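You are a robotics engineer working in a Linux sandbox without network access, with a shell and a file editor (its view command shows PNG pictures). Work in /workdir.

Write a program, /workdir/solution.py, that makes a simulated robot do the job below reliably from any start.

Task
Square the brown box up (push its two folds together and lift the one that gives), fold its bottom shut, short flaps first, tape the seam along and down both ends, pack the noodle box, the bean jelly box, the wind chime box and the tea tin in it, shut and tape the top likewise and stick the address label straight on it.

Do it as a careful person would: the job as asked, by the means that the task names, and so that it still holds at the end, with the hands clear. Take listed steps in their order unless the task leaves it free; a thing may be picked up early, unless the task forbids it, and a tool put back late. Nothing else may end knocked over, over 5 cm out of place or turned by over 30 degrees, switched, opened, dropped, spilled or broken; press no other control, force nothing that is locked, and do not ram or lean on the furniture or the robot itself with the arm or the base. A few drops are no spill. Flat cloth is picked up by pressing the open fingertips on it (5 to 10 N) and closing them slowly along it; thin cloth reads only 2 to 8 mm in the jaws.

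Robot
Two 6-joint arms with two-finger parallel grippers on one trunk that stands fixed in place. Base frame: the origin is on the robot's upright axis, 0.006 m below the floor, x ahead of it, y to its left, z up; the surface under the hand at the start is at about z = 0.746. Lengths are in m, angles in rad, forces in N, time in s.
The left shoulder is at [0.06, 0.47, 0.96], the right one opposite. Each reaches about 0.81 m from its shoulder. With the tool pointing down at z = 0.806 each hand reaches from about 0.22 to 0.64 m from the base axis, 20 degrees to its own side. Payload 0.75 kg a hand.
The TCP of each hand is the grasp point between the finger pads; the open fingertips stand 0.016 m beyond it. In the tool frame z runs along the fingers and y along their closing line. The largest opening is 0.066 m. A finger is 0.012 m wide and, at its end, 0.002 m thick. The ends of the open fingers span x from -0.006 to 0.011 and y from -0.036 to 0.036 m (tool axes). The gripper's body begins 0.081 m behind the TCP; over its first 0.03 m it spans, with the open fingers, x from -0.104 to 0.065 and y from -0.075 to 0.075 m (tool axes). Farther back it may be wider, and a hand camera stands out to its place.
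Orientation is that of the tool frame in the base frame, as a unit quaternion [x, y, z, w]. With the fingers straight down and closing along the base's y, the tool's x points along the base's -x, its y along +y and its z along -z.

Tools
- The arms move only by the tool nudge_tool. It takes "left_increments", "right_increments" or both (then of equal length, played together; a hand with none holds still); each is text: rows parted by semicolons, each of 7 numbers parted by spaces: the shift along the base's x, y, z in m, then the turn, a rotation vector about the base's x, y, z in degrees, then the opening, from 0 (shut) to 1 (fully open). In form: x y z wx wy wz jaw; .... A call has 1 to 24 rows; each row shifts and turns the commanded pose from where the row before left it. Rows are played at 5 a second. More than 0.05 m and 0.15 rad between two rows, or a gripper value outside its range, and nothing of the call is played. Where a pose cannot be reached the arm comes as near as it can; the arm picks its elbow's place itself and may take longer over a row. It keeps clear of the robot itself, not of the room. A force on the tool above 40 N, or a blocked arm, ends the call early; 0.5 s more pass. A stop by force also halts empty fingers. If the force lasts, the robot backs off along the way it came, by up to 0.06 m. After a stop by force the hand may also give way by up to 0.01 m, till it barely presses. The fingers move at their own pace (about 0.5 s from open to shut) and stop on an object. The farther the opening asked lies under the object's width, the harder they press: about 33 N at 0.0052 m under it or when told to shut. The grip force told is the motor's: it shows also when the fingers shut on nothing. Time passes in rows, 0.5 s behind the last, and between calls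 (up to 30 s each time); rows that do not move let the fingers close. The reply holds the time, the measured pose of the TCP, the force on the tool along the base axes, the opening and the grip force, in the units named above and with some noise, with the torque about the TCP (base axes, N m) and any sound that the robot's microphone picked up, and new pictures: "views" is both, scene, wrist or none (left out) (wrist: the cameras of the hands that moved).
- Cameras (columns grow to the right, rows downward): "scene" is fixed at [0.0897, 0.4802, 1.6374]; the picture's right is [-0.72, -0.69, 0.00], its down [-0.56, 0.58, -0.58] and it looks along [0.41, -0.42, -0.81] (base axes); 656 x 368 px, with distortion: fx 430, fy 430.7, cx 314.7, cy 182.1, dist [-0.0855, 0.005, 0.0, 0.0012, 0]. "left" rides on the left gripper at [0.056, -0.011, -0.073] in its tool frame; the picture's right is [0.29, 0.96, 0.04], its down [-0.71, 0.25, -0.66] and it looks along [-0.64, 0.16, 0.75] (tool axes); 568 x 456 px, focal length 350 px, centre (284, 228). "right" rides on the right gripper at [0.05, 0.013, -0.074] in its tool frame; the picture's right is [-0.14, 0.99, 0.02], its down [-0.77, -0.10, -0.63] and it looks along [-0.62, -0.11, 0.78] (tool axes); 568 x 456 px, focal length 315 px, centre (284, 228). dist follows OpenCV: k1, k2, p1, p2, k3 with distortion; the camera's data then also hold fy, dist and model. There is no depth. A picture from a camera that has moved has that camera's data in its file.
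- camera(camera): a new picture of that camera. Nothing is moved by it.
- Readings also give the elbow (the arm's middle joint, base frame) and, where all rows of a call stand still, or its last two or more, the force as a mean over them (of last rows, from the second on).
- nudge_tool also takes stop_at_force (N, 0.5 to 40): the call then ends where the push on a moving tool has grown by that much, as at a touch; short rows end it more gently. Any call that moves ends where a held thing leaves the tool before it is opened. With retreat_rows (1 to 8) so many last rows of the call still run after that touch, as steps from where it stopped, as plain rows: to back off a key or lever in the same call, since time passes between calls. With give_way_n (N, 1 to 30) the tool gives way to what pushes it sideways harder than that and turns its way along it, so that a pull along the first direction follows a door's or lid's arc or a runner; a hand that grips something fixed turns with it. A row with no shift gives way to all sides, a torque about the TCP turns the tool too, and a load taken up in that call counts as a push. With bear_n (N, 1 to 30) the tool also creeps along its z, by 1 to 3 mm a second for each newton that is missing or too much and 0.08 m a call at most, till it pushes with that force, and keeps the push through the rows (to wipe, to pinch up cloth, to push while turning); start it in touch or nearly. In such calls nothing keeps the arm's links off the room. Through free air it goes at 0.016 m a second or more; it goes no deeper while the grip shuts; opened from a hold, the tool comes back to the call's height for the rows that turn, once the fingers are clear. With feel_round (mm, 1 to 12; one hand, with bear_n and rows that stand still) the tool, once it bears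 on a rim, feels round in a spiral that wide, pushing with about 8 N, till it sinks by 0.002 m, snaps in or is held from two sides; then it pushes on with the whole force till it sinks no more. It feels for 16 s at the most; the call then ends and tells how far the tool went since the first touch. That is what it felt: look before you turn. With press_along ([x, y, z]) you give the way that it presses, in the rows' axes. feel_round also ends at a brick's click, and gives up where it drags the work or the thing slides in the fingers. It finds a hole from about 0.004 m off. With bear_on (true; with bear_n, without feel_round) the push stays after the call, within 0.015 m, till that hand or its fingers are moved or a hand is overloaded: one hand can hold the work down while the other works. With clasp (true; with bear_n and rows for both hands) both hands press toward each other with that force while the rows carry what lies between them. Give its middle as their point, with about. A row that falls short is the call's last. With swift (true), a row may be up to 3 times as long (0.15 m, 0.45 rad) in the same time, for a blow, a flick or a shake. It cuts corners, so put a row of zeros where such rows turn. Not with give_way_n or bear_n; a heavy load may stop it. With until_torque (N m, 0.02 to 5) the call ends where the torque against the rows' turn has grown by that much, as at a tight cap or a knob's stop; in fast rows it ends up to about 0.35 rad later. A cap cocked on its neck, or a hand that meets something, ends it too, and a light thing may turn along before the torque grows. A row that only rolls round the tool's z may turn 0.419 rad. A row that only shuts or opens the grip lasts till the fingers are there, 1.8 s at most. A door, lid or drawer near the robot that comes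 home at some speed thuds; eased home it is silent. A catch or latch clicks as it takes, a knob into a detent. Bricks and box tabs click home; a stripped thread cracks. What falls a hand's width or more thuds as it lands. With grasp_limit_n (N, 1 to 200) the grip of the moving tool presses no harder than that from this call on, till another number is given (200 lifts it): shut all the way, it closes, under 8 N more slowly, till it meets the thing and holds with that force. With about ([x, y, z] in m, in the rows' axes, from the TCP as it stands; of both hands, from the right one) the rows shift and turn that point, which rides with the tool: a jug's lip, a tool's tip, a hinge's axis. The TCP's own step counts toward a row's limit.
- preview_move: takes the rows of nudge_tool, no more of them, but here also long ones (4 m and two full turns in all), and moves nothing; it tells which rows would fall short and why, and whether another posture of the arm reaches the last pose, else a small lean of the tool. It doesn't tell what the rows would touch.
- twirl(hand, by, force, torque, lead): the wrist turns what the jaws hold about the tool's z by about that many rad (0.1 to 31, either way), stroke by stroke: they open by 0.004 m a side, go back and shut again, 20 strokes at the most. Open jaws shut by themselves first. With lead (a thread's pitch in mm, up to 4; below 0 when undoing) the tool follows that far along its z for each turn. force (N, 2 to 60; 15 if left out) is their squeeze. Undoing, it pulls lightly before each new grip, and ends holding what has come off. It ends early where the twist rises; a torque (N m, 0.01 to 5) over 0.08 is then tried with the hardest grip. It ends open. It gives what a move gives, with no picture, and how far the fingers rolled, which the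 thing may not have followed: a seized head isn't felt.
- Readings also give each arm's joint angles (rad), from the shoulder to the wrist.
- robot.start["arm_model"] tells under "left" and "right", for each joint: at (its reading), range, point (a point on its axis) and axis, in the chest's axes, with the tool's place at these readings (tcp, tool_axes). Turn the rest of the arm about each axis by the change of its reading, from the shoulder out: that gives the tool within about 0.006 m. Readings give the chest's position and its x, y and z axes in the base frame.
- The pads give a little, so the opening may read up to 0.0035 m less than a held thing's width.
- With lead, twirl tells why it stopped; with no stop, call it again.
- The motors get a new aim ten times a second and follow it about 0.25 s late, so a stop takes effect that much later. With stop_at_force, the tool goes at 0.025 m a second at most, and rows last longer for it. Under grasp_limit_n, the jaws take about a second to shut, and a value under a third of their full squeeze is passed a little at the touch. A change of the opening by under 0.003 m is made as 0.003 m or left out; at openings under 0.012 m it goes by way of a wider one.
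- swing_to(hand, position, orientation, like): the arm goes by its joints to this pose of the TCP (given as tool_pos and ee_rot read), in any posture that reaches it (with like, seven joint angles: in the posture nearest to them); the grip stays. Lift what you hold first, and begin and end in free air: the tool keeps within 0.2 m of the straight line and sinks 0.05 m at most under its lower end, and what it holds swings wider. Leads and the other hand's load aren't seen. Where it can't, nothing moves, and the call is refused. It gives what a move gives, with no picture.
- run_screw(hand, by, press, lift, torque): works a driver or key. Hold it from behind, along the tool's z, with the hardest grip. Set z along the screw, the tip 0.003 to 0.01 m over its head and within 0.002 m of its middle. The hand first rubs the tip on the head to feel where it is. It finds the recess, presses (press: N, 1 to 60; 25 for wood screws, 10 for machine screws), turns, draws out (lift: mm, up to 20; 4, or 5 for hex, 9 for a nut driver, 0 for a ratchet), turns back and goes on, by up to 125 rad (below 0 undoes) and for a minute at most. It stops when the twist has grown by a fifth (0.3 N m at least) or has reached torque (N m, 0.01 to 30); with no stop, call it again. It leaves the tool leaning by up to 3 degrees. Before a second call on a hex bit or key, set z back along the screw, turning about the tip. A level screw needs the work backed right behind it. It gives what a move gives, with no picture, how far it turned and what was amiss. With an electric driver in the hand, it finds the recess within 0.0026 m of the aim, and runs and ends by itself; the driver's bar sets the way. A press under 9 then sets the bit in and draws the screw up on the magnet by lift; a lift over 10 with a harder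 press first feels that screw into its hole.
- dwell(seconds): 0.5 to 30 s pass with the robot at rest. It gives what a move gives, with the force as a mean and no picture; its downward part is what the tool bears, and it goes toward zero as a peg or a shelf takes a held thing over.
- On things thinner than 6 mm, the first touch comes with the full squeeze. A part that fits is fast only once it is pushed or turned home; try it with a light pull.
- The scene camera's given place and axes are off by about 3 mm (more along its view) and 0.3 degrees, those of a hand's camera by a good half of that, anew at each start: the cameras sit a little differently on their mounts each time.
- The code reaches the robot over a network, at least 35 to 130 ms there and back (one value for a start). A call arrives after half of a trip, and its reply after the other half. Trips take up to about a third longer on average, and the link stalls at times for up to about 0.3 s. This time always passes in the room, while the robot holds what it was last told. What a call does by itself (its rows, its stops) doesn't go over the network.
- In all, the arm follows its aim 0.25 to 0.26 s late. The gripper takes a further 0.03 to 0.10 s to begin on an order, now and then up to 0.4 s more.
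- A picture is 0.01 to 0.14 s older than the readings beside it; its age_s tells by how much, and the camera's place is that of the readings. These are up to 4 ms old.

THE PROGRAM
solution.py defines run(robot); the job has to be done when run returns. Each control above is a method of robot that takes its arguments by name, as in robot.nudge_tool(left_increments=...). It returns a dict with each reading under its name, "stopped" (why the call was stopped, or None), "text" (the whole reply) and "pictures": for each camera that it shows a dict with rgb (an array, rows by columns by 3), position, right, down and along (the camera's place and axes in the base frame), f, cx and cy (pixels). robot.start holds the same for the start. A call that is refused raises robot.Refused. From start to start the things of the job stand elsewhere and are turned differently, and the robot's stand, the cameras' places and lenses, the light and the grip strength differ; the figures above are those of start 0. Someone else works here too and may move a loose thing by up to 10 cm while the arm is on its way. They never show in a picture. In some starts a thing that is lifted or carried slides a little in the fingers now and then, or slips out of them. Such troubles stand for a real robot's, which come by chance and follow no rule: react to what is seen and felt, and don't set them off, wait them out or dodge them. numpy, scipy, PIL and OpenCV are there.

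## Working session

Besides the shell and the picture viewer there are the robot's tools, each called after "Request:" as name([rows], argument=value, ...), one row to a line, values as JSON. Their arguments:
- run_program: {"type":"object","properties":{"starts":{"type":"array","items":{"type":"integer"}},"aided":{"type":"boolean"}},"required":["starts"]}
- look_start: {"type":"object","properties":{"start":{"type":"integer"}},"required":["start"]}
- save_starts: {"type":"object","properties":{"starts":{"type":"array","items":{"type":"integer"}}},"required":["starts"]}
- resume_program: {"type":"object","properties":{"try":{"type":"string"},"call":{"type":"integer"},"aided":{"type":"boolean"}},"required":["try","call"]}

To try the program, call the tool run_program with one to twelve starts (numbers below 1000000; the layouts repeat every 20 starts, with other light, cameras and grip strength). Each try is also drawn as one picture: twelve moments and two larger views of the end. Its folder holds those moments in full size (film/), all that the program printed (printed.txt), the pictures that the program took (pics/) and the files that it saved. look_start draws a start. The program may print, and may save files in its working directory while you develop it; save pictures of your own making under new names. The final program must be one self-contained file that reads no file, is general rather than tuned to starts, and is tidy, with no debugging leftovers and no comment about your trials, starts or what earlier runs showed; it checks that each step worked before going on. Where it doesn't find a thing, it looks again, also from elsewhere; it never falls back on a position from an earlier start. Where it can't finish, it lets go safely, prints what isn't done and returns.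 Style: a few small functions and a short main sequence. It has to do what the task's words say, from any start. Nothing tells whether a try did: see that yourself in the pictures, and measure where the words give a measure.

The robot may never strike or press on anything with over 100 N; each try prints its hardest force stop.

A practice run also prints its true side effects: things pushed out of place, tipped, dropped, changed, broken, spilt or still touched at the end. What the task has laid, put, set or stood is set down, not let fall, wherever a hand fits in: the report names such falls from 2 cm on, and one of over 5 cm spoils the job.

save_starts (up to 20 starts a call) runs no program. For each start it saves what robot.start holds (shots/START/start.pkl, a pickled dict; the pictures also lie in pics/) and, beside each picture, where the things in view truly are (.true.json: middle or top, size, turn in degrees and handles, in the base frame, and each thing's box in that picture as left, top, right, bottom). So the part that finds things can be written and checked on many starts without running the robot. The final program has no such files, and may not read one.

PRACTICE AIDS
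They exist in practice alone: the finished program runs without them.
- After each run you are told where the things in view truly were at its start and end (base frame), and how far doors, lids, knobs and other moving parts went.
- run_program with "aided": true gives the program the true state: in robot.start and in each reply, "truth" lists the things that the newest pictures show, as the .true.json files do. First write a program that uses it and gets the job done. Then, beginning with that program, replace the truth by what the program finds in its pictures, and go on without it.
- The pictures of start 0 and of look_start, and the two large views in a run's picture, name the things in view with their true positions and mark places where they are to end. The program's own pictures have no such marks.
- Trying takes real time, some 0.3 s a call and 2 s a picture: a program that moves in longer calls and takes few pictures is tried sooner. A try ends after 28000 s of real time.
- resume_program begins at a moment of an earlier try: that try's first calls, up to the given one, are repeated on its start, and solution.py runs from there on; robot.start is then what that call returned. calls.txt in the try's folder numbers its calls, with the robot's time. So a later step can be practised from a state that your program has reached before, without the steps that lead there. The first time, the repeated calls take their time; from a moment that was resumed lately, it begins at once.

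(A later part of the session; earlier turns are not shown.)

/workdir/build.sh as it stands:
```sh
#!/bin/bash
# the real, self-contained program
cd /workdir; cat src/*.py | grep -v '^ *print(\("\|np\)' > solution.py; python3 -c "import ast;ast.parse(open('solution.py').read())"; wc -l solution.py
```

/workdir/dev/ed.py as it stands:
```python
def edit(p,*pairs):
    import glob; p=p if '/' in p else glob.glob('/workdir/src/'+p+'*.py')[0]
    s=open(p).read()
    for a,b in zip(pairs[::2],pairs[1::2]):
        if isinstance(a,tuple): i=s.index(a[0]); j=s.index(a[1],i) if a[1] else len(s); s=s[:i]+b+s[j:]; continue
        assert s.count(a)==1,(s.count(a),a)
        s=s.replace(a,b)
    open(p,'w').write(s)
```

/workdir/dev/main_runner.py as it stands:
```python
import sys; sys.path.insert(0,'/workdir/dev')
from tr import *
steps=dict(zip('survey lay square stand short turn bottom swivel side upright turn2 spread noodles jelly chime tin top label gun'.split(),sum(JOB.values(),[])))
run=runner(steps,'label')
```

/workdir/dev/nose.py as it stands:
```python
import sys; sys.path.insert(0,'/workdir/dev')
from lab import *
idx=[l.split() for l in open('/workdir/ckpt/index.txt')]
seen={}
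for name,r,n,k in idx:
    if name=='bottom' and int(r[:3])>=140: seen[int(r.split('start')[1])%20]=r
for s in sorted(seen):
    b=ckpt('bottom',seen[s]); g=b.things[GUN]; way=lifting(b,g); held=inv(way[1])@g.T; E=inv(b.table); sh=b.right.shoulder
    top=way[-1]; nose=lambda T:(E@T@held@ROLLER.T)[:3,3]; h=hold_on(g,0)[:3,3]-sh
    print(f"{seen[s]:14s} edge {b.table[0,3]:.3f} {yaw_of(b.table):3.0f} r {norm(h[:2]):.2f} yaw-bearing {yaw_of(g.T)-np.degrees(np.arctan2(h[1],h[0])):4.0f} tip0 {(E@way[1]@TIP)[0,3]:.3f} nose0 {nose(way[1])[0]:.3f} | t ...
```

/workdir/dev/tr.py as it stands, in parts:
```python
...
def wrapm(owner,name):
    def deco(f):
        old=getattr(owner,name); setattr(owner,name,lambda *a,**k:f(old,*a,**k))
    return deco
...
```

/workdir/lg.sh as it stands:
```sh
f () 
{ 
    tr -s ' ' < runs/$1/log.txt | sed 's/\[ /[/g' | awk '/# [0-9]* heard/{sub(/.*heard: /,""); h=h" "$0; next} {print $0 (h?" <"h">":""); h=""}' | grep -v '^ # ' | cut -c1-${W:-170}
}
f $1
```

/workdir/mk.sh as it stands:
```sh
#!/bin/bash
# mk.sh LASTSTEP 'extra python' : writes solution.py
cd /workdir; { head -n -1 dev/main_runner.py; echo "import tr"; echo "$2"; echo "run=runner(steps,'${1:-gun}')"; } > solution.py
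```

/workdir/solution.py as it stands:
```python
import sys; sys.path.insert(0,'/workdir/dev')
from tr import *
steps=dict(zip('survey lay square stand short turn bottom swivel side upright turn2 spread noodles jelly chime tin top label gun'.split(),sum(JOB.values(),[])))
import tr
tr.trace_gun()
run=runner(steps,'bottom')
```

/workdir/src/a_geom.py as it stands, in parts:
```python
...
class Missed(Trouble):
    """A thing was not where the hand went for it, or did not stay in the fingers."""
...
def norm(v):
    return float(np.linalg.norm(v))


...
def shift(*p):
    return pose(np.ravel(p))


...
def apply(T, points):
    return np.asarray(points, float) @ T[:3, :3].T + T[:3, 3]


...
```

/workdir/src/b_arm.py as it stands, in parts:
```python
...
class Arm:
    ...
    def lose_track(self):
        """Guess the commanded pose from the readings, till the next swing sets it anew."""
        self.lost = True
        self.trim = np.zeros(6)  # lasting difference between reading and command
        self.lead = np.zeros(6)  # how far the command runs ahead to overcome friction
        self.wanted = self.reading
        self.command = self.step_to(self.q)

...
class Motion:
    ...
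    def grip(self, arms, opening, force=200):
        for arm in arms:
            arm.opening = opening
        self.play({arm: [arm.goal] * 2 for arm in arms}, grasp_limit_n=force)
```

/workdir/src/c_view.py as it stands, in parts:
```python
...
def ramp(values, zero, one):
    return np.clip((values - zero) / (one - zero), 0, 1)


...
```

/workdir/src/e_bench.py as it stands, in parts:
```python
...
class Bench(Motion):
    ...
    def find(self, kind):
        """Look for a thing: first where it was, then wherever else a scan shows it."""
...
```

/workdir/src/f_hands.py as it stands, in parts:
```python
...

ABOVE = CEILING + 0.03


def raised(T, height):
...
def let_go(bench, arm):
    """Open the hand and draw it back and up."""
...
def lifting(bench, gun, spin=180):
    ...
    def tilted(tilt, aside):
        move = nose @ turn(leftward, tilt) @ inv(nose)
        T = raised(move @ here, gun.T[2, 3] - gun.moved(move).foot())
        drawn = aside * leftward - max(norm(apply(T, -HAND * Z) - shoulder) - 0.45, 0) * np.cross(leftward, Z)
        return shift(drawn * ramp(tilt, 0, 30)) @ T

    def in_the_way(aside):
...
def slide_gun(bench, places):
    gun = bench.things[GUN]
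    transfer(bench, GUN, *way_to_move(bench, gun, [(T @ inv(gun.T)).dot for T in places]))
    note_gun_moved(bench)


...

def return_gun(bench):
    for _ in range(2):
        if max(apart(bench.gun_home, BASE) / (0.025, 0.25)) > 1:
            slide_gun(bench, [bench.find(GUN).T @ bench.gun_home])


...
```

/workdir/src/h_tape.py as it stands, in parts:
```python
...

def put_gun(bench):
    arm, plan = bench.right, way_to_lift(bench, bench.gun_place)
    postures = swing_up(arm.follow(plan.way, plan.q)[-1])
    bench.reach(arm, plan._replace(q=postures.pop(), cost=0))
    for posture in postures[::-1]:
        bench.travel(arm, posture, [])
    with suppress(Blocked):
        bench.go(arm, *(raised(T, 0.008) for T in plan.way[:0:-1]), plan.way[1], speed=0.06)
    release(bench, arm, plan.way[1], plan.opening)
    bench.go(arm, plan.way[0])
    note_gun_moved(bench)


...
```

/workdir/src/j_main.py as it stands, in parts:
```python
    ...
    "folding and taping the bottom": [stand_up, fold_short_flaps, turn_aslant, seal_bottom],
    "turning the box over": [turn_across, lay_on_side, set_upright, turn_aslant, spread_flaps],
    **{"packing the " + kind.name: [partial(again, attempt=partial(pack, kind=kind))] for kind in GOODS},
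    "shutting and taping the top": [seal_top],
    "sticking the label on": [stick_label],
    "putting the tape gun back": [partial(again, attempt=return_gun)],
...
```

```bash
cd /workdir; for s in 314 334 19 321; do echo == $s; sed -n '/CKPT shut1/,$p' runs/189_start$s/log.txt | grep -E "take |put |RETRY|!|hold|slide|home|FAIL" | cut -c1-130 | head -${N:-32}; done
```

```text
== 314
  slide gun
  gun home [ 42. -82.] -1
    take g #297 tool 15 sag 2 tw 1 grip [-2  3] nose [235  24] F 23 sq 21
    take g #299 tool 27 sag 1 tw 1 grip [-2  2] nose [147  25] F 19 sq 21
    take g #301 tool 41 sag 2 tw 1 grip [-2  2] nose [59 24] F 10 sq 20
    take g #303 tool 48 sag 1 tw 1 grip [-3  1] nose [28 73] F 13 sq 21
    take T #305 tool 38 sag 2 tw 2 grip [-3  0] nose [ 52 119] F 10 sq 22
    take T #307 tool 44 sag 1 tw 2 grip [-3 -1] nose [ 80 205] F 14 sq 21
    take T #309 tool 60 sag 1 tw 2 grip [-4 -2] nose [ 77 322] F 16 sq 21
    take T #311 tool 80 sag 1 tw 1 grip [-3 -1] nose [ 30 456] F 11 sq 22
    take T #313 tool 83 sag 1 tw 2 grip [-5  0] nose [ 69 484] F 8 sq 21
    take T #315 tool 89 sag 1 tw 1 grip [-6  1] nose [ 75 513] F 14 sq 21
    take T #317 tool 94 sag 0 tw 1 grip [-5  2] nose [ 49 529] F 9 sq 21
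    take T #319 tool 99 sag 1 tw 0 grip [-5  4] nose [ -2 536] F 17 sq 21
  hold [56, 40, 36] [ 2.4 -3.   0.  -0.   5.2  0.3]
  hold [55, 54, 18] [-2.3 -0.4  2.7 -0.6 -0.6 -1.2]
  hold [52, 54, 19] [ 6.2 -1.7  1.1  0.4 -1.8 -1.6]
  > hold [0.001 0.    0.001]
    put T #353 tool 99 sag -5 tw 1 grip [-18   4] nose [-24 528] F 13 sq 21
    put T #355 tool 95 sag -5 tw 1 grip [-19   2] nose [ 24 526] F 4 sq 21
    put T #357 tool 89 sag -5 tw 2 grip [-18   1] nose [ 50 514] F 11 sq 21
    put T #359 tool 84 sag -5 tw 1 grip [-18  -1] nose [ 45 493] F 11 sq 21
    put T #361 tool 80 sag -6 tw 2 grip [-17  -1] nose [ 13 468] F 11 sq 21
    put T #363 tool 57 sag -5 tw 1 grip [-17  -2] nose [ 75 312] F 9 sq 21
    put T #365 tool 42 sag 20 tw 1 grip [-15  -3] nose [ 87 146] F 14 sq 21
    put T #367 tool 38 sag 26 tw 2 grip [-14  -2] nose [20 54] F 12 sq 21
    put T #369 tool 47 sag 26 tw 1 grip [-14  -1] nose [-25  24] F 2 sq 21
    put g #371 tool 42 sag 36 tw 1 grip [-13  -1] nose [-27 -36] F 11 sq 21
    put g #373 tool 28 sag 60 tw 9 grip [-11   6] nose [ -6 -75] F 33 sq 21
  ! 374 a move was cut short: stopped in row 6 (right hand): the held thing left the tool; the commanded pose is now the measured 
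RETRY 374 Missed('a move was cut short: stopped in row 6 (right hand): the held thing left the tool; the comma seal_bottom:5>tape_
  > hold [-0.    -0.001  0.   ]
== 334
  slide gun
  gun home [ 34. -78.] -0
    take g #302 tool 16 sag 1 tw 1 grip [-2  1] nose [234  26] F 23 sq 20
    take g #304 tool 27 sag 2 tw 1 grip [-2  2] nose [148  22] F 20 sq 20
    take g #306 tool 41 sag 2 tw 1 grip [-2  1] nose [58 23] F 7 sq 20
    take g #308 tool 48 sag 2 tw 1 grip [-2  1] nose [28 72] F 13 sq 20
    take T #310 tool 38 sag 2 tw 1 grip [-3 -1] nose [ 58 123] F 15 sq 20
    take T #312 tool 44 sag 2 tw 1 grip [-3 -1] nose [ 83 208] F 16 sq 20
    take T #314 tool 60 sag 1 tw 1 grip [-3 -1] nose [ 81 324] F 12 sq 20
    take T #316 tool 80 sag 2 tw 1 grip [-4  0] nose [ 35 462] F 16 sq 20
    take T #318 tool 83 sag 2 tw 1 grip [-5  1] nose [ 70 487] F 6 sq 20
    take T #320 tool 89 sag 2 tw 1 grip [-4  1] nose [ 78 513] F 12 sq 20
    take T #322 tool 94 sag 1 tw 1 grip [-4  3] nose [ 53 530] F 8 sq 20
    take T #324 tool 98 sag 2 tw 1 grip [-4  3] nose [  1 536] F 10 sq 20
  hold [69, 74, 41] [-2.3 -0.2 -0.7 -0.1 -3.1 -0.4]
  hold [72, 39, 17] [-2.5 -1.   2.5  0.4 -1.  -1.1]
  hold [65, 64, 24] [ 6.4 -0.9  2.1  0.7 -2.3 -1.5]
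  > hold [0.003 0.001 0.001]
    put T #358 tool 99 sag -5 tw 1 grip [-13   3] nose [-17 532] F 11 sq 20
    put T #360 tool 94 sag -5 tw 1 grip [-14   1] nose [ 31 531] F 6 sq 20
    put T #362 tool 89 sag -5 tw 1 grip [-13   0] nose [ 54 514] F 10 sq 20
    put T #364 tool 84 sag -5 tw 1 grip [-12  -1] nose [ 52 491] F 9 sq 20
    put T #366 tool 80 sag -5 tw 1 grip [-13  -1] nose [ 15 468] F 12 sq 21
    put T #368 tool 57 sag -4 tw 1 grip [-12  -2] nose [ 77 311] F 12 sq 20
    put T #370 tool 42 sag 20 tw 1 grip [-10  -2] nose [ 88 151] F 16 sq 20
    put T #372 tool 38 sag 27 tw 1 grip [-9 -2] nose [21 57] F 13 sq 20
    put T #374 tool 47 sag 27 tw 1 grip [-10   0] nose [-28  24] F 10 sq 20
    put g #376 tool 42 sag 38 tw 1 grip [-9 -1] nose [-27 -35] F 12 sq 20
    put g #378 tool 29 sag 61 tw 10 grip [-6  8] nose [ -9 -73] F 31 sq 20
  ! 379 a move was cut short: stopped in row 6 (right hand): the held thing left the tool; the commanded pose is now the measured 
RETRY 379 Missed('a move was cut short: stopped in row 6 (right hand): the held thing left the tool; the comma seal_bottom:5>tape_
  > hold [ 0.001  0.    -0.002]
== 19
    take g #234 tool 24 sag 2 tw 1 grip [-2 -1] nose [317  26] F 12 sq 22
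    take g #236 tool 42 sag 1 tw 1 grip [-2  0] nose [220  23] F 11 sq 22
    take g #238 tool 48 sag 2 tw 2 grip [-2  0] nose [188  72] F 12 sq 22
    take T #240 tool 41 sag 2 tw 1 grip [-2 -3] nose [250 159] F 11 sq 22
    take T #242 tool 55 sag 1 tw 1 grip [-3 -4] nose [290 313] F 10 sq 22
    take T #244 tool 80 sag 1 tw 1 grip [-5 -4] nose [240 500] F 15 sq 22
    take T #246 tool 84 sag 1 tw 1 grip [-7 -3] nose [265 531] F 8 sq 22
    take T #248 tool 90 sag 0 tw 1 grip [-7 -1] nose [243 556] F 7 sq 22
    take T #250 tool 95 sag 0 tw 1 grip [-8  1] nose [193 571] F 7 sq 22
    take T #252 tool 99 sag 0 tw 1 grip [-6  3] nose [119 574] F 9 sq 22
  hold [68, 66, 16] [-0.1 -0.7 -1.1 -0.6 -1.4 -0.4]
  hold [70, 69, 16] [-1.6 -0.4  0.4 -0.6 -2.1 -0.8]
  hold [63, 62, 45] [ 5.5 -1.6  0.4 -0.3 -3.4 -1.4]
  > hold [0.002 0.001 0.001]
    put T #286 tool 99 sag -4 tw 1 grip [-13   3] nose [106 568] F 18 sq 22
    put T #288 tool 94 sag -4 tw 1 grip [-15   1] nose [189 563] F 13 sq 22
    put T #290 tool 88 sag -4 tw 1 grip [-15  -1] nose [238 546] F 18 sq 22
    put T #292 tool 83 sag -3 tw 1 grip [-14  -4] nose [255 522] F 18 sq 22
    put T #294 tool 80 sag -4 tw 1 grip [-13  -5] nose [233 496] F 14 sq 22
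    put T #296 tool 56 sag -3 tw 1 grip [-11  -5] nose [290 318] F 12 sq 22
    put T #298 tool 41 sag -2 tw 1 grip [-10  -3] nose [260 166] F 11 sq 23
    put T #300 tool 48 sag -1 tw 0 grip [-9 -1] nose [202  74] F 13 sq 22
    put g #302 tool 42 sag -1 tw 1 grip [-9 -1] nose [231  33] F 5 sq 22
    put g #304 tool 21 sag 2 tw 1 grip [-10  -1] nose [334  26] F 4 sq 22
    put g #306 tool 1 sag 2 tw 1 grip [-9  0] nose [373  28] F 4 sq 22
  gun home [-8.  1.] -5
== 321
    take g #347 tool 15 sag -0 tw 1 grip [3 3] nose [329  26] F 24 sq 24
    take g #349 tool 27 sag -1 tw 1 grip [2 3] nose [240  27] F 20 sq 24
    take g #351 tool 42 sag -1 tw 2 grip [0 3] nose [150  25] F 9 sq 24
    take g #353 tool 49 sag -0 tw 1 grip [0 3] nose [117  72] F 14 sq 24
    take T #355 tool 41 sag -1 tw 2 grip [0 4] nose [179 158] F 16 sq 24
    take T #357 tool 55 sag -1 tw 2 grip [2 4] nose [218 309] F 18 sq 24
    take T #359 tool 80 sag -0 tw 1 grip [4 4] nose [172 486] F 10 sq 24
    take T #361 tool 84 sag -0 tw 1 grip [6 2] nose [192 519] F 11 sq 24
    take T #363 tool 89 sag -0 tw 1 grip [ 8 -1] nose [167 544] F 7 sq 24
    take T #365 tool 95 sag -0 tw 2 grip [ 6 -4] nose [113 561] F 5 sq 24
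    take T #367 tool 99 sag 0 tw 1 grip [ 5 -7] nose [ 36 565] F 6 sq 24
  hold [77, 76, 33] [ 1.5 -0.3 -0.1  0.5  1.1 -0.1]
  hold [55, 63, 17] [ 3.5  2.3 -5.7 -0.9  0.6 -0.4]
  hold [58, 59, 29] [ 9.6 -0.1 -2.2  0.1  1.5  0.1]
  > hold [-0.002  0.     0.   ]
    put T #405 tool 99 sag -3 tw 1 grip [-1 -8] nose [ 29 573] F 12 sq 24
    put T #407 tool 94 sag -4 tw 1 grip [ 0 -4] nose [115 572] F 8 sq 24
    put T #409 tool 88 sag -3 tw 1 grip [ 1 -2] nose [167 559] F 13 sq 24
    put T #411 tool 84 sag -3 tw 2 grip [-2  1] nose [187 534] F 16 sq 24
    put T #413 tool 80 sag -3 tw 2 grip [-3  3] nose [171 508] F 10 sq 24
    put T #415 tool 55 sag -4 tw 2 grip [-6  4] nose [228 328] F 12 sq 25
    put T #417 tool 41 sag -2 tw 2 grip [-7  4] nose [196 166] F 15 sq 24
    put T #419 tool 48 sag -2 tw 2 grip [-9  2] nose [130  70] F 18 sq 25
    put g #421 tool 42 sag -2 tw 1 grip [-7  2] nose [159  30] F 11 sq 24
    put g #423 tool 26 sag 1 tw 1 grip [-6  2] nose [261  25] F 18 sq 24
    put g #425 tool 14 sag 1 tw 1 grip [-4  3] nose [348  28] F 18 sq 24
    put g #427 tool 0 sag 1 tw 2 grip [-2  4] nose [406  26] F 6 sq 24
  gun home [-30.  33.] 28
```

```bash
cd /workdir && python3 - <<'EOF'
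import sys
sys.path.insert(0,'/workdir/dev')
from ed import edit
edit('f', '''        drawn = aside * leftward - max(norm(apply(T, -HAND * Z) - shoulder) - 0.45, 0) * np.cross(leftward, Z)
        return shift(drawn * ramp(tilt, 0, 30)) @ T
''', '''        nearer = np.clip(norm(apply(T, -HAND * Z) - shoulder) - 0.45, 0, (inv(bench.table) @ nose)[0, 3] - NOSE_ROOM)
        return shift((aside * leftward - nearer * np.cross(leftward, Z)) * ramp(tilt, 0, 30)) @ T
''', '''ABOVE = CEILING + 0.03
''', '''ABOVE = CEILING + 0.03
NOSE_ROOM = 0.08  # the gun's nose keeps so far from the table's edge, so that it comes down on the table even if it sags
''', '''def return_gun(bench):
''', '''def fetch_gun(bench):
    """Slide the gun back to where it was taken, if it has slipped from the fingers."""
    if bench.gun_place:
        bench.find(GUN)
        slide_gun(bench, [bench.gun_place.T])


def return_gun(bench):
''')
edit('h', '''    put_gun(bench)
    if not is_taped''', '''    try:
        put_gun(bench)
    except Missed:
        let_go(bench, bench.right)
    if not is_taped''')
edit('j', '''"turning the box over": [turn_across,''', '''"turning the box over": [partial(again, attempt=fetch_gun), turn_across,''',
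'''"sticking the label on": [stick_label]''', '''"sticking the label on": [partial(again, attempt=fetch_gun), stick_label]''')
edit('/workdir/dev/main_runner.py','bottom swivel','bottom fetch swivel','top label','top fetch2 label')
EOF
python3 dev/nose.py | grep -E "start(74|61|69|36)"; ./mk.sh bottom 'tr.trace_gun()'; grep "shut1 189" ckpt/index.txt
```

```text
180_start69    edge 0.303   5 r 0.52 yaw-bearing   35 tip0 0.236 nose0 0.396 | top: tip [0.002 0.191] nose [0.115 0.076] sag20 [0.066 0.041] pitch 37 d 0.46
183_start74    edge 0.363   4 r 0.52 yaw-bearing   36 tip0 0.172 nose0 0.317 | top: tip [-0.014  0.19 ] nose [0.084 0.076] sag20 [0.037 0.041] pitch 37 d 0.50
163_start36    edge 0.328   1 r 0.51 yaw-bearing  -32 tip0 0.225 nose0 0.379 | top: tip [-0.002  0.173] nose [0.115 0.082] sag20 [0.067 0.047] pitch 39 d 0.46
shut1 189_start19 219 420.1_1.3372_1.2068_7.3650
shut1 189_start314 256 481.2_1.3740_1.2551_7.0350
shut1 189_start334 262 494.6_1.3760_1.2535_7.1270
shut1 189_start321 331 609.7_1.3554_1.2208_7.1520
shut1 189_start314 443 779.2_1.3717_1.2561_7.1730
shut1 189_start334 448 795.2_1.3778_1.2634_7.2740
shut1 189_start314 546 917.3_1.3692_1.2542_7.2110
shut1 189_start334 551 934.2_1.3686_1.2554_7.3200
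```

```bash
cd /workdir && sed -i 's/^NOSE_ROOM = 0.08 /NOSE_ROOM = 0.1 /' src/f_hands.py && python3 dev/nose.py | grep -E "start(74|61|69|36)"
```

```text
180_start69    edge 0.303   5 r 0.52 yaw-bearing   35 tip0 0.236 nose0 0.396 | top: tip [0.002 0.191] nose [0.115 0.076] sag20 [0.066 0.041] pitch 37 d 0.46
183_start74    edge 0.363   4 r 0.52 yaw-bearing   36 tip0 0.172 nose0 0.317 | top: tip [0.006 0.19 ] nose [0.104 0.076] sag20 [0.056 0.041] pitch 37 d 0.52
163_start36    edge 0.328   1 r 0.51 yaw-bearing  -32 tip0 0.225 nose0 0.379 | top: tip [-0.002  0.173] nose [0.115 0.082] sag20 [0.067 0.047] pitch 39 d 0.46
```

Request:
resume_program(try="189_start314", call=256, aided=true)

```text
start 314: the program ran to its end; ended at 717 s after 145 calls; force stops 0; side effects: none; picture: runs/190_start314/film.png
truly, at the start (base frame, m): brown box middle [0.49, 0.052, 0.737], turned -87.0 degrees; noodle box middle [0.544, 0.285, 0.751], turned 17.0 degrees; brown box inside top [0.445, 0.049, 0.818], turned -87.0 degrees; bean jelly box middle [0.428, 0.285, 0.75], turned -62.0 degrees; wind chime box middle [0.629, 0.416, 0.761], turned 140.0 degrees; tea tin middle [0.455, -0.286, 0.768], turned -91.0 degrees; address label middle [0.674, 0.254, 0.81], turned -100.0 degrees; brown box back bottom flap middle [0.408, -0.113, 0.746], turned to 0.0 degrees (shut 90.0, open 0.0); brown box right bottom flap middle [0.413, -0.148, 0.739], turned to -0.0 degrees (shut 90.0, open 0.0); brown box front bottom flap middle [0.399, 0.047, 0.737], turned to 0.0 degrees (shut 90.0, open 0.0); brown box left bottom flap middle [0.4, 0.082, 0.743], turned to 0.0 degrees (shut 90.0, open 0.0); brown box back wall middle [0.499, -0.108, 0.746],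 turned to 178.0 degrees (shut 90.0, open 0.0); brown box right wall middle [0.501, -0.143, 0.739], turned to 2.0 degrees (shut 90.0, open 0.0); brown box left wall middle [0.488, 0.087, 0.743], turned to 2.0 degrees (shut 90.0, open 0.0); brown box back top flap middle [0.59, -0.103, 0.746], turned to 0.0 degrees (shut 90.0, open 0.0); magazine bundle middle [0.555, 0.552, 0.751], turned -82.0 degrees
truly, at the end (base frame, m): brown box middle [0.438, -0.106, 0.866], turned -31.0 degrees; noodle box middle [0.544, 0.285, 0.751], turned 17.0 degrees; brown box inside top [0.48, -0.036, 0.911], turned -31.0 degrees; bean jelly box middle [0.428, 0.285, 0.75], turned -62.0 degrees; wind chime box middle [0.423, 0.4, 0.761], turned 28.0 degrees; tea tin middle [0.458, -0.479, 0.768], turned -93.0 degrees; address label middle [0.674, 0.254, 0.81], turned -100.0 degrees; brown box left bottom flap middle [0.412, 0.006, 0.912], turned to 91.1 degrees (shut 90.0, open 0.0); brown box right bottom flap middle [0.542, -0.074, 0.913], turned to 90.0 degrees (shut 90.0, open 0.0); brown box left wall middle [0.376, 0.026, 0.866], turned to 92.2 degrees (shut 90.0, open 0.0); brown box right wall middle [0.578, -0.093, 0.866], turned to 92.2 degrees (shut 90.0, open 0.0); brown box front bottom flap middle [0.459, -0.071, 0.917], turned to 90.2 degrees (shut 90.0, open 0.0); red tape gun middle [0.573, -0.292, 0.764], turned 45.0 degrees; brown box back bottom flap middle [0.495, 0.003, 0.917], turned to 90.3 degrees (shut 90.0, open 0.0); brown box right top flap middle [0.577, -0.093, 0.779], turned to 0.0 degrees (shut 90.0, open 0.0); brown box left top flap middle [0.376, 0.026, 0.779], turned to -0.0 degrees (shut 90.0, open 0.0)
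truly, parts that move: brown box back bottom flap turns from 90 (shut) to 0 (open) degrees: 0 at the start, 0 to 90.3 on the way, 90.3 at the end; brown box right bottom flap turns from 90 (shut) to 0 (open) degrees: -0 at the start, -0 to 140.4 on the way, 90 at the end; brown box front bottom flap turns from 90 (shut) to 0 (open) degrees: 0 at the start, -1.7 to 90.3 on the way, 90.2 at the end; brown box left bottom flap turns from 90 (shut) to 0 (open) degrees: 0 at the start, 0 to 150.6 on the way, 91.1 at the end; brown box back wall turns from 90 (shut) to 0 (open) degrees: 178 at the start, 45 to 178 on the way, 87.8 at the end; brown box right wall turns from 90 (shut) to 0 (open) degrees: 2 at the start, 2 to 135 on the way, 92.2 at the end; brown box left wall turns from 90 (shut) to 0 (open) degrees: 2 at the start, 2 to 135 on the way, 92.2 at the end; brown box back top flap turns from 90 (shut) to 0 (open) degrees: 0 at the start, -0.4 to 0.8 on the way, 0.1 at the end
```

```bash
cd /workdir; grep -E "take |put |RETRY|!|hold|slide|home|FAIL" runs/190_start314/log.txt | cut -c1-130
```

```text
  slide gun
  gun home [ 39. -81.] -0
    take g #297 tool 15 sag 1 tw 1 grip [-3  2] nose [242  24] F 23 sq 20
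    take g #299 tool 27 sag 1 tw 1 grip [-3  2] nose [153  26] F 20 sq 21
    take g #301 tool 44 sag 2 tw 1 grip [-3  1] nose [96 21] F 18 sq 21
    take g #303 tool 48 sag 2 tw 1 grip [-3  1] nose [95 71] F 13 sq 21
    take T #305 tool 41 sag 1 tw 1 grip [-4 -1] nose [108 123] F 22 sq 21
    take T #307 tool 46 sag 2 tw 2 grip [-3 -2] nose [125 210] F 20 sq 21
    take T #309 tool 62 sag 2 tw 1 grip [-4 -2] nose [117 327] F 19 sq 21
    take T #311 tool 80 sag 1 tw 1 grip [-5 -1] nose [ 74 439] F 16 sq 21
    take T #313 tool 84 sag 1 tw 1 grip [-5  0] nose [108 465] F 8 sq 21
    take T #315 tool 89 sag 1 tw 1 grip [-6  1] nose [ 98 491] F 7 sq 20
    take T #317 tool 94 sag 0 tw 1 grip [-7  3] nose [ 61 506] F 10 sq 21
    take T #319 tool 98 sag 0 tw 1 grip [-6  4] nose [  5 512] F 12 sq 21
  hold [55, 57, 30] [-4.1 -1.6 -1.9  0.2 -7.4 -0.4]
  hold [59, 62, 19] [-2.3 -0.9  1.6 -0.6 -1.1 -1. ]
  hold [50, 53, 17] [ 7.1 -1.5  1.7  0.6 -2.2 -1.9]
  > hold [ 0.002 -0.     0.001]
    put T #353 tool 99 sag -6 tw 1 grip [-19   4] nose [-22 521] F 11 sq 21
    put T #355 tool 94 sag -6 tw 2 grip [-19   2] nose [ 41 519] F 6 sq 22
    put T #357 tool 88 sag -5 tw 1 grip [-18   0] nose [ 81 505] F 9 sq 21
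    put T #359 tool 84 sag -6 tw 2 grip [-19  -1] nose [ 85 485] F 16 sq 20
    put T #361 tool 80 sag -5 tw 1 grip [-18  -2] nose [ 63 464] F 5 sq 20
    put T #363 tool 60 sag -5 tw 2 grip [-19  -2] nose [126 328] F 20 sq 21
    put T #365 tool 46 sag 1 tw 1 grip [-16  -2] nose [143 197] F 20 sq 22
    put T #367 tool 41 sag 19 tw 2 grip [-15  -2] nose [94 68] F 21 sq 21
    put T #369 tool 48 sag 19 tw 2 grip [-15  -1] nose [63 26] F 21 sq 21
    put g #371 tool 44 sag 1 tw 1 grip [-16   0] nose [112  20] F 21 sq 21
    put g #373 tool 26 sag 2 tw 2 grip [-15   1] nose [182  23] F 16 sq 21
    put g #375 tool 14 sag 1 tw 1 grip [-16   2] nose [270  26] F 19 sq 21
    put g #377 tool 0 sag 1 tw 1 grip [-15   2] nose [327  24] F 6 sq 21
  gun home [ 31. -77.] 5
```

```bash
cd /workdir && cat >> dev/tr.py <<'EOF'
def drop_in_put(keep=3):
    @wrapm(Motion,'go')
    def _(old,m,arm,*way,**k):
        if sys._getframe(2).f_code.co_name=='put_gun' and len(way)>3:
            old(m,arm,*way[:keep],**k); m.grip([arm],.04); m.grip([arm],0); arm.lose_track(); raise Missed('test')
        return old(m,arm,*way,**k)
EOF
./mk.sh side 'tr.drop_in_put(3)'
```

```text
(no output)
```

Request:
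resume_program(try="189_start314", call=256, aided=true)

```text
start 314: the program ran to its end; ended at 1360 s after 626 calls; force stops 0; side effects: gift gun on the floor; picture: runs/191_start314/film.png
truly, at the start (base frame, m): brown box middle [0.49, 0.052, 0.737], turned -87.0 degrees; noodle box middle [0.544, 0.285, 0.751], turned 17.0 degrees; brown box inside top [0.445, 0.049, 0.818], turned -87.0 degrees; bean jelly box middle [0.428, 0.285, 0.75], turned -62.0 degrees; wind chime box middle [0.629, 0.416, 0.761], turned 140.0 degrees; tea tin middle [0.455, -0.286, 0.768], turned -91.0 degrees; address label middle [0.674, 0.254, 0.81], turned -100.0 degrees; brown box back bottom flap middle [0.408, -0.113, 0.746], turned to 0.0 degrees (shut 90.0, open 0.0); brown box right bottom flap middle [0.413, -0.148, 0.739], turned to -0.0 degrees (shut 90.0, open 0.0); brown box front bottom flap middle [0.399, 0.047, 0.737], turned to 0.0 degrees (shut 90.0, open 0.0); brown box left bottom flap middle [0.4, 0.082, 0.743], turned to 0.0 degrees (shut 90.0, open 0.0); brown box back wall middle [0.499, -0.108, 0.746], turned to 178.0 degrees (shut 90.0, open 0.0); brown box right wall middle [0.501, -0.143, 0.739], turned to 2.0 degrees (shut 90.0, open 0.0); brown box left wall middle [0.488, 0.087, 0.743], turned to 2.0 degrees (shut 90.0, open 0.0); brown box back top flap middle [0.59, -0.103, 0.746], turned to 0.0 degrees (shut 90.0, open 0.0); magazine bundle middle [0.555, 0.552, 0.751], turned -82.0 degrees
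truly, at the end (base frame, m): brown box middle [0.439, -0.106, 0.866], turned -31.0 degrees; noodle box middle [0.544, 0.285, 0.751], turned 17.0 degrees; brown box inside top [0.48, -0.035, 0.911], turned -31.0 degrees; bean jelly box middle [0.428, 0.285, 0.75], turned -62.0 degrees; wind chime box middle [0.423, 0.4, 0.761], turned 28.0 degrees; tea tin middle [0.47, -0.507, 0.768], turned -178.0 degrees; address label middle [0.674, 0.254, 0.81], turned -100.0 degrees; magazine bundle middle [0.555, 0.552, 0.751], turned -82.0 degrees
truly, parts that move: brown box back bottom flap turns from 90 (shut) to 0 (open) degrees: 0 at the start, 0 to 90.3 on the way, 90.3 at the end; brown box right bottom flap turns from 90 (shut) to 0 (open) degrees: -0 at the start, -0 to 90.2 on the way, 90 at the end; brown box front bottom flap turns from 90 (shut) to 0 (open) degrees: 0 at the start, 0 to 90.3 on the way, 90.2 at the end; brown box left bottom flap turns from 90 (shut) to 0 (open) degrees: 0 at the start, 0 to 91.1 on the way, 91.1 at the end; brown box back wall turns from 90 (shut) to 0 (open) degrees: 178 at the start, 87.7 to 178 on the way, 87.8 at the end; brown box right wall turns from 90 (shut) to 0 (open) degrees: 2 at the start, 2 to 92.3 on the way, 92.2 at the end; brown box left wall turns from 90 (shut) to 0 (open) degrees: 2 at the start, 2 to 92.3 on the way, 92.2 at the end; brown box back top flap turns from 90 (shut) to 0 (open) degrees: 0 at the start, 0 to 0.2 on the way, 0.2 at the end
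```

```bash
cd /workdir; W=150 ./lg.sh 191_start314 | tail -32
```

```text
 locate tape [-156 487 -89] 0.10 near
 locate tape [-153 484 -94] 0.09 near
 locate tape [-279 371 89] 0.11 near
 close tape [-180 325 -26] z-152 [2] change [7. 2.6]
 leaning tape gun [0.476 0.191 0.785] yaw 91 tilt 36 share 0.03 {'centre': [0.639, -0.131, 1.071], 'yaw': 117.0, 'tilt': 91, 'handles': [[0.626, -0.12
RETRY 692 Trouble('the tape gun is not to be found') again:96>fetch_gun:232>find:191
 box [80, 79] moved [-0. -0.] 0 c=92 [89 87 91 89] err [3. -5. 4.] -0.4 c=92 b[90 90 91 90] t[0 0 -0 0]
 locate noodle [5 -6 0] 0.77 
 locate jelly [5 -4 0] 0.86 
 locate chime [6 -4 0] 0.92 
 locate tea [-1 -6 0] 0.76 
 locate tape [-302 195 -132] 0.03 
 locate address [4 -6 0] 0.78 
 locate tape [-123 -95 177] 0.00 near
 locate tape [-167 -111 -165] 0.00 near
 locate tape [-135 -83 111] 0.00 near
 close tape [23 -278 -112] z-80 [0] change [0. 0.]
 leaning tape gun [0.68 -0.407 0.856] yaw 5 tilt 40 share 0.00 {'centre': [0.639, -0.131, 1.071], 'yaw': 117.0, 'tilt': 91, 'handles': [[0.626, -0.126
 locate tape [-198 287 173] 0.05 
 locate tape [-288 361 91] 0.17 near
 locate tape [-277 368 91] 0.17 near
 locate tape [-286 354 94] 0.15 near
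 close tape [-99 187 -172] z-114 [0] change [0. 0.]
 leaning tape gun [0.558 0.053 0.823] yaw -55 tilt 38 share 0.00 {'centre': [0.639, -0.131, 1.071], 'yaw': 117.0, 'tilt': 91, 'handles': [[0.626, -0.1
 locate tape [-287 423 0] 0.06 
 locate tape [-157 486 -89] 0.11 near
 locate tape [-156 487 -90] 0.11 near
 locate tape [-279 370 89] 0.12 near
 close tape [-179 330 -44] z-159 [5] change [8.7 7.1]
 leaning tape gun [0.471 0.192 0.781] yaw 73 tilt 27 share 0.06 {'centre': [0.639, -0.131, 1.071], 'yaw': 117.0, 'tilt': 91, 'handles': [[0.626, -0.12
RETRY 874 Trouble('the tape gun is not to be found') again:96>fetch_gun:232>find:191
FAIL Trouble('the tape gun is not to be found') persist:51>again:96>fetch_gun:232>find:191
```

Request:
resume_program(try="189_start19", call=219, aided=true)

```text
start 19: the program ran to its end; ended at 695 s after 131 calls; force stops 0; side effects: none; picture: runs/192_start19/film.png
truly, at the start (base frame, m): brown box middle [0.409, 0.058, 0.737], turned -84.0 degrees; noodle box middle [0.474, 0.418, 0.751], turned 100.0 degrees; brown box inside top [0.365, 0.054, 0.819], turned -84.0 degrees; bean jelly box middle [0.222, 0.46, 0.75], turned -173.0 degrees; wind chime box middle [0.298, 0.264, 0.762], turned -18.0 degrees; tea tin middle [0.319, -0.286, 0.77], turned -88.0 degrees; address label middle [0.536, 0.302, 0.81], turned -84.0 degrees; brown box back bottom flap middle [0.334, -0.11, 0.746], turned to 0.0 degrees (shut 90.0, open 0.0); brown box front bottom flap middle [0.318, 0.049, 0.737], turned to 0.0 degrees (shut 90.0, open 0.0); brown box back wall middle [0.425, -0.101, 0.746], turned to 178.0 degrees (shut 90.0, open 0.0); brown box left bottom flap middle [0.319, 0.085, 0.744], turned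 to 0.0 degrees (shut 90.0, open 0.0); brown box left wall middle [0.406, 0.093, 0.744], turned to 2.0 degrees (shut 90.0, open 0.0); brown box back top flap middle [0.516, -0.092, 0.746], turned to 0.0 degrees (shut 90.0, open 0.0); brown box front top flap middle [0.5, 0.067, 0.737], turned to 0.0 degrees (shut 90.0, open 0.0); brown box left top flap middle [0.493, 0.102, 0.744], turned to 0.0 degrees (shut 90.0, open 0.0); label feeder middle [0.562, 0.304, 0.773], turned -84.0 degrees
truly, at the end (base frame, m): brown box middle [0.462, -0.038, 0.9], turned -77.0 degrees; noodle box middle [0.474, 0.418, 0.751], turned 100.0 degrees; bean jelly box middle [0.222, 0.46, 0.75], turned -173.0 degrees; wind chime box middle [0.298, 0.264, 0.762], turned -18.0 degrees; address label middle [0.536, 0.302, 0.81], turned -84.0 degrees; brown box front top flap middle [0.373, -0.059, 0.901], turned to -1.0 degrees (shut 90.0, open 0.0); brown box right top flap middle [0.403, -0.169, 0.819], turned to 0.2 degrees (shut 90.0, open 0.0); brown box left top flap middle [0.35, 0.058, 0.819], turned to -0.0 degrees (shut 90.0, open 0.0); brown box left wall middle [0.435, 0.078, 0.819], turned to 92.2 degrees (shut 90.0, open 0.0); brown box right wall middle [0.488, -0.149, 0.818], turned to 92.2 degrees (shut 90.0, open 0.0); brown box front bottom flap middle [0.511, -0.027, 0.86], turned to 90.2 degrees (shut 90.0, open 0.0); brown box right bottom flap middle [0.525, -0.099, 0.82], turned to 90.0 degrees (shut 90.0, open 0.0); brown box back top flap middle [0.372, -0.053, 0.738], turned to 1.3 degrees (shut 90.0, open 0.0); brown box back bottom flap middle [0.51, -0.021, 0.778], turned to 90.3 degrees (shut 90.0, open 0.0); brown box back wall middle [0.461, -0.032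, 0.737], turned to 87.8 degrees (shut 90.0, open 0.0); red tape gun middle [0.485, -0.367, 0.764], turned 24.0 degrees
truly, parts that move: brown box back bottom flap turns from 90 (shut) to 0 (open) degrees: 0 at the start, 0 to 90.3 on the way, 90.3 at the end; brown box front bottom flap turns from 90 (shut) to 0 (open) degrees: 0 at the start, 0 to 90.3 on the way, 90.2 at the end; brown box back wall turns from 90 (shut) to 0 (open) degrees: 178 at the start, 45 to 178 on the way, 87.8 at the end; brown box left bottom flap turns from 90 (shut) to 0 (open) degrees: 0 at the start, 0 to 148.4 on the way, 90 at the end; brown box left wall turns from 90 (shut) to 0 (open) degrees: 2 at the start, 2 to 135 on the way, 92.2 at the end; brown box back top flap turns from 90 (shut) to 0 (open) degrees: 0 at the start, 0 to 1.3 on the way, 1.3 at the end; brown box front top flap turns from 90 (shut) to 0 (open) degrees: 0 at the start, -1 to 1.5 on the way, -1 at the end; brown box left top flap turns from 90 (shut) to 0 (open) degrees: 0 at the start, 0 to 0 on the way, -0 at the end
```

```bash
cd /workdir; W=150 ./lg.sh 192_start19 | tail -22
```

```text
 hold [62, 61, 23] [0. -0.9 -0.4 -0.2 -1.8 -0.4]
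 hold [66, 69, 15] [-2.2 -0.4 -0.1 -0.6 -2.5 -0.9]
 hold [61, 60, 61] [5.5 -0.7 0.4 -0.4 -3.8 -1.4] < rip, rip>
 > landed 0.0108 < rip>
 > hold [0.001 -0.001 0.001] < rip rip>
 box [83, 83] moved [11. -6.] 2 c=92 [90 90 90 90] err [6. -6. 1.] -0.5 c=92 b[90 90 90 90] t[0 0 -0 0] < rip, rip, rip rip, rip, rip rip, rip rip, ri
 > [0.4 0.35 0.33 0.3 0.27 0.27 0.27 0.25]
 > [0.15 0.15 0.17 0.17 0.18 0.18 0.18 0.19]
 > [0.63 0.63 0.61 0.62 0.63 0.63 0.63 0.65 0.64 0.64 0.64 0.64 0.63 0.63 0.63 0.62 0.62 0.63 0.62 0.63 0.63 0.55]
CKPT bottom 192_start19 297 t=593
 locate tape [0 -6 0] 0.71 near
 slide gun
 close tape [0 -5 0] z0 [74] change [-0.1 0.4]
 width +2.4
 locate tape [0 -6 0] 0.84 near
 gun home [-2. 1.] -0
 by [0.102 0.019]
CKPT fetch 192_start19 321 t=633
 box [93] moved [1. 1.] 2 c=92 [90 90 90 90] err [6. -5. 0.] -0.3 c=92 b[90 90 90 90] t[0 0 -0 0]
CKPT swivel 192_start19 335 t=657
 box [88] moved [-3. 3.] 1 c=92 [88 88 89 88] err [5. -5. 1.] -0.5 c=92 b[90 90 90 90] t[0 1 -0 -1]
CKPT side 192_start19 350 t=694
```

```bash
cd /workdir
./build.sh && cp -r src old/src_193 && python3 -c "import solution"
```

```text
2360 solution.py
```

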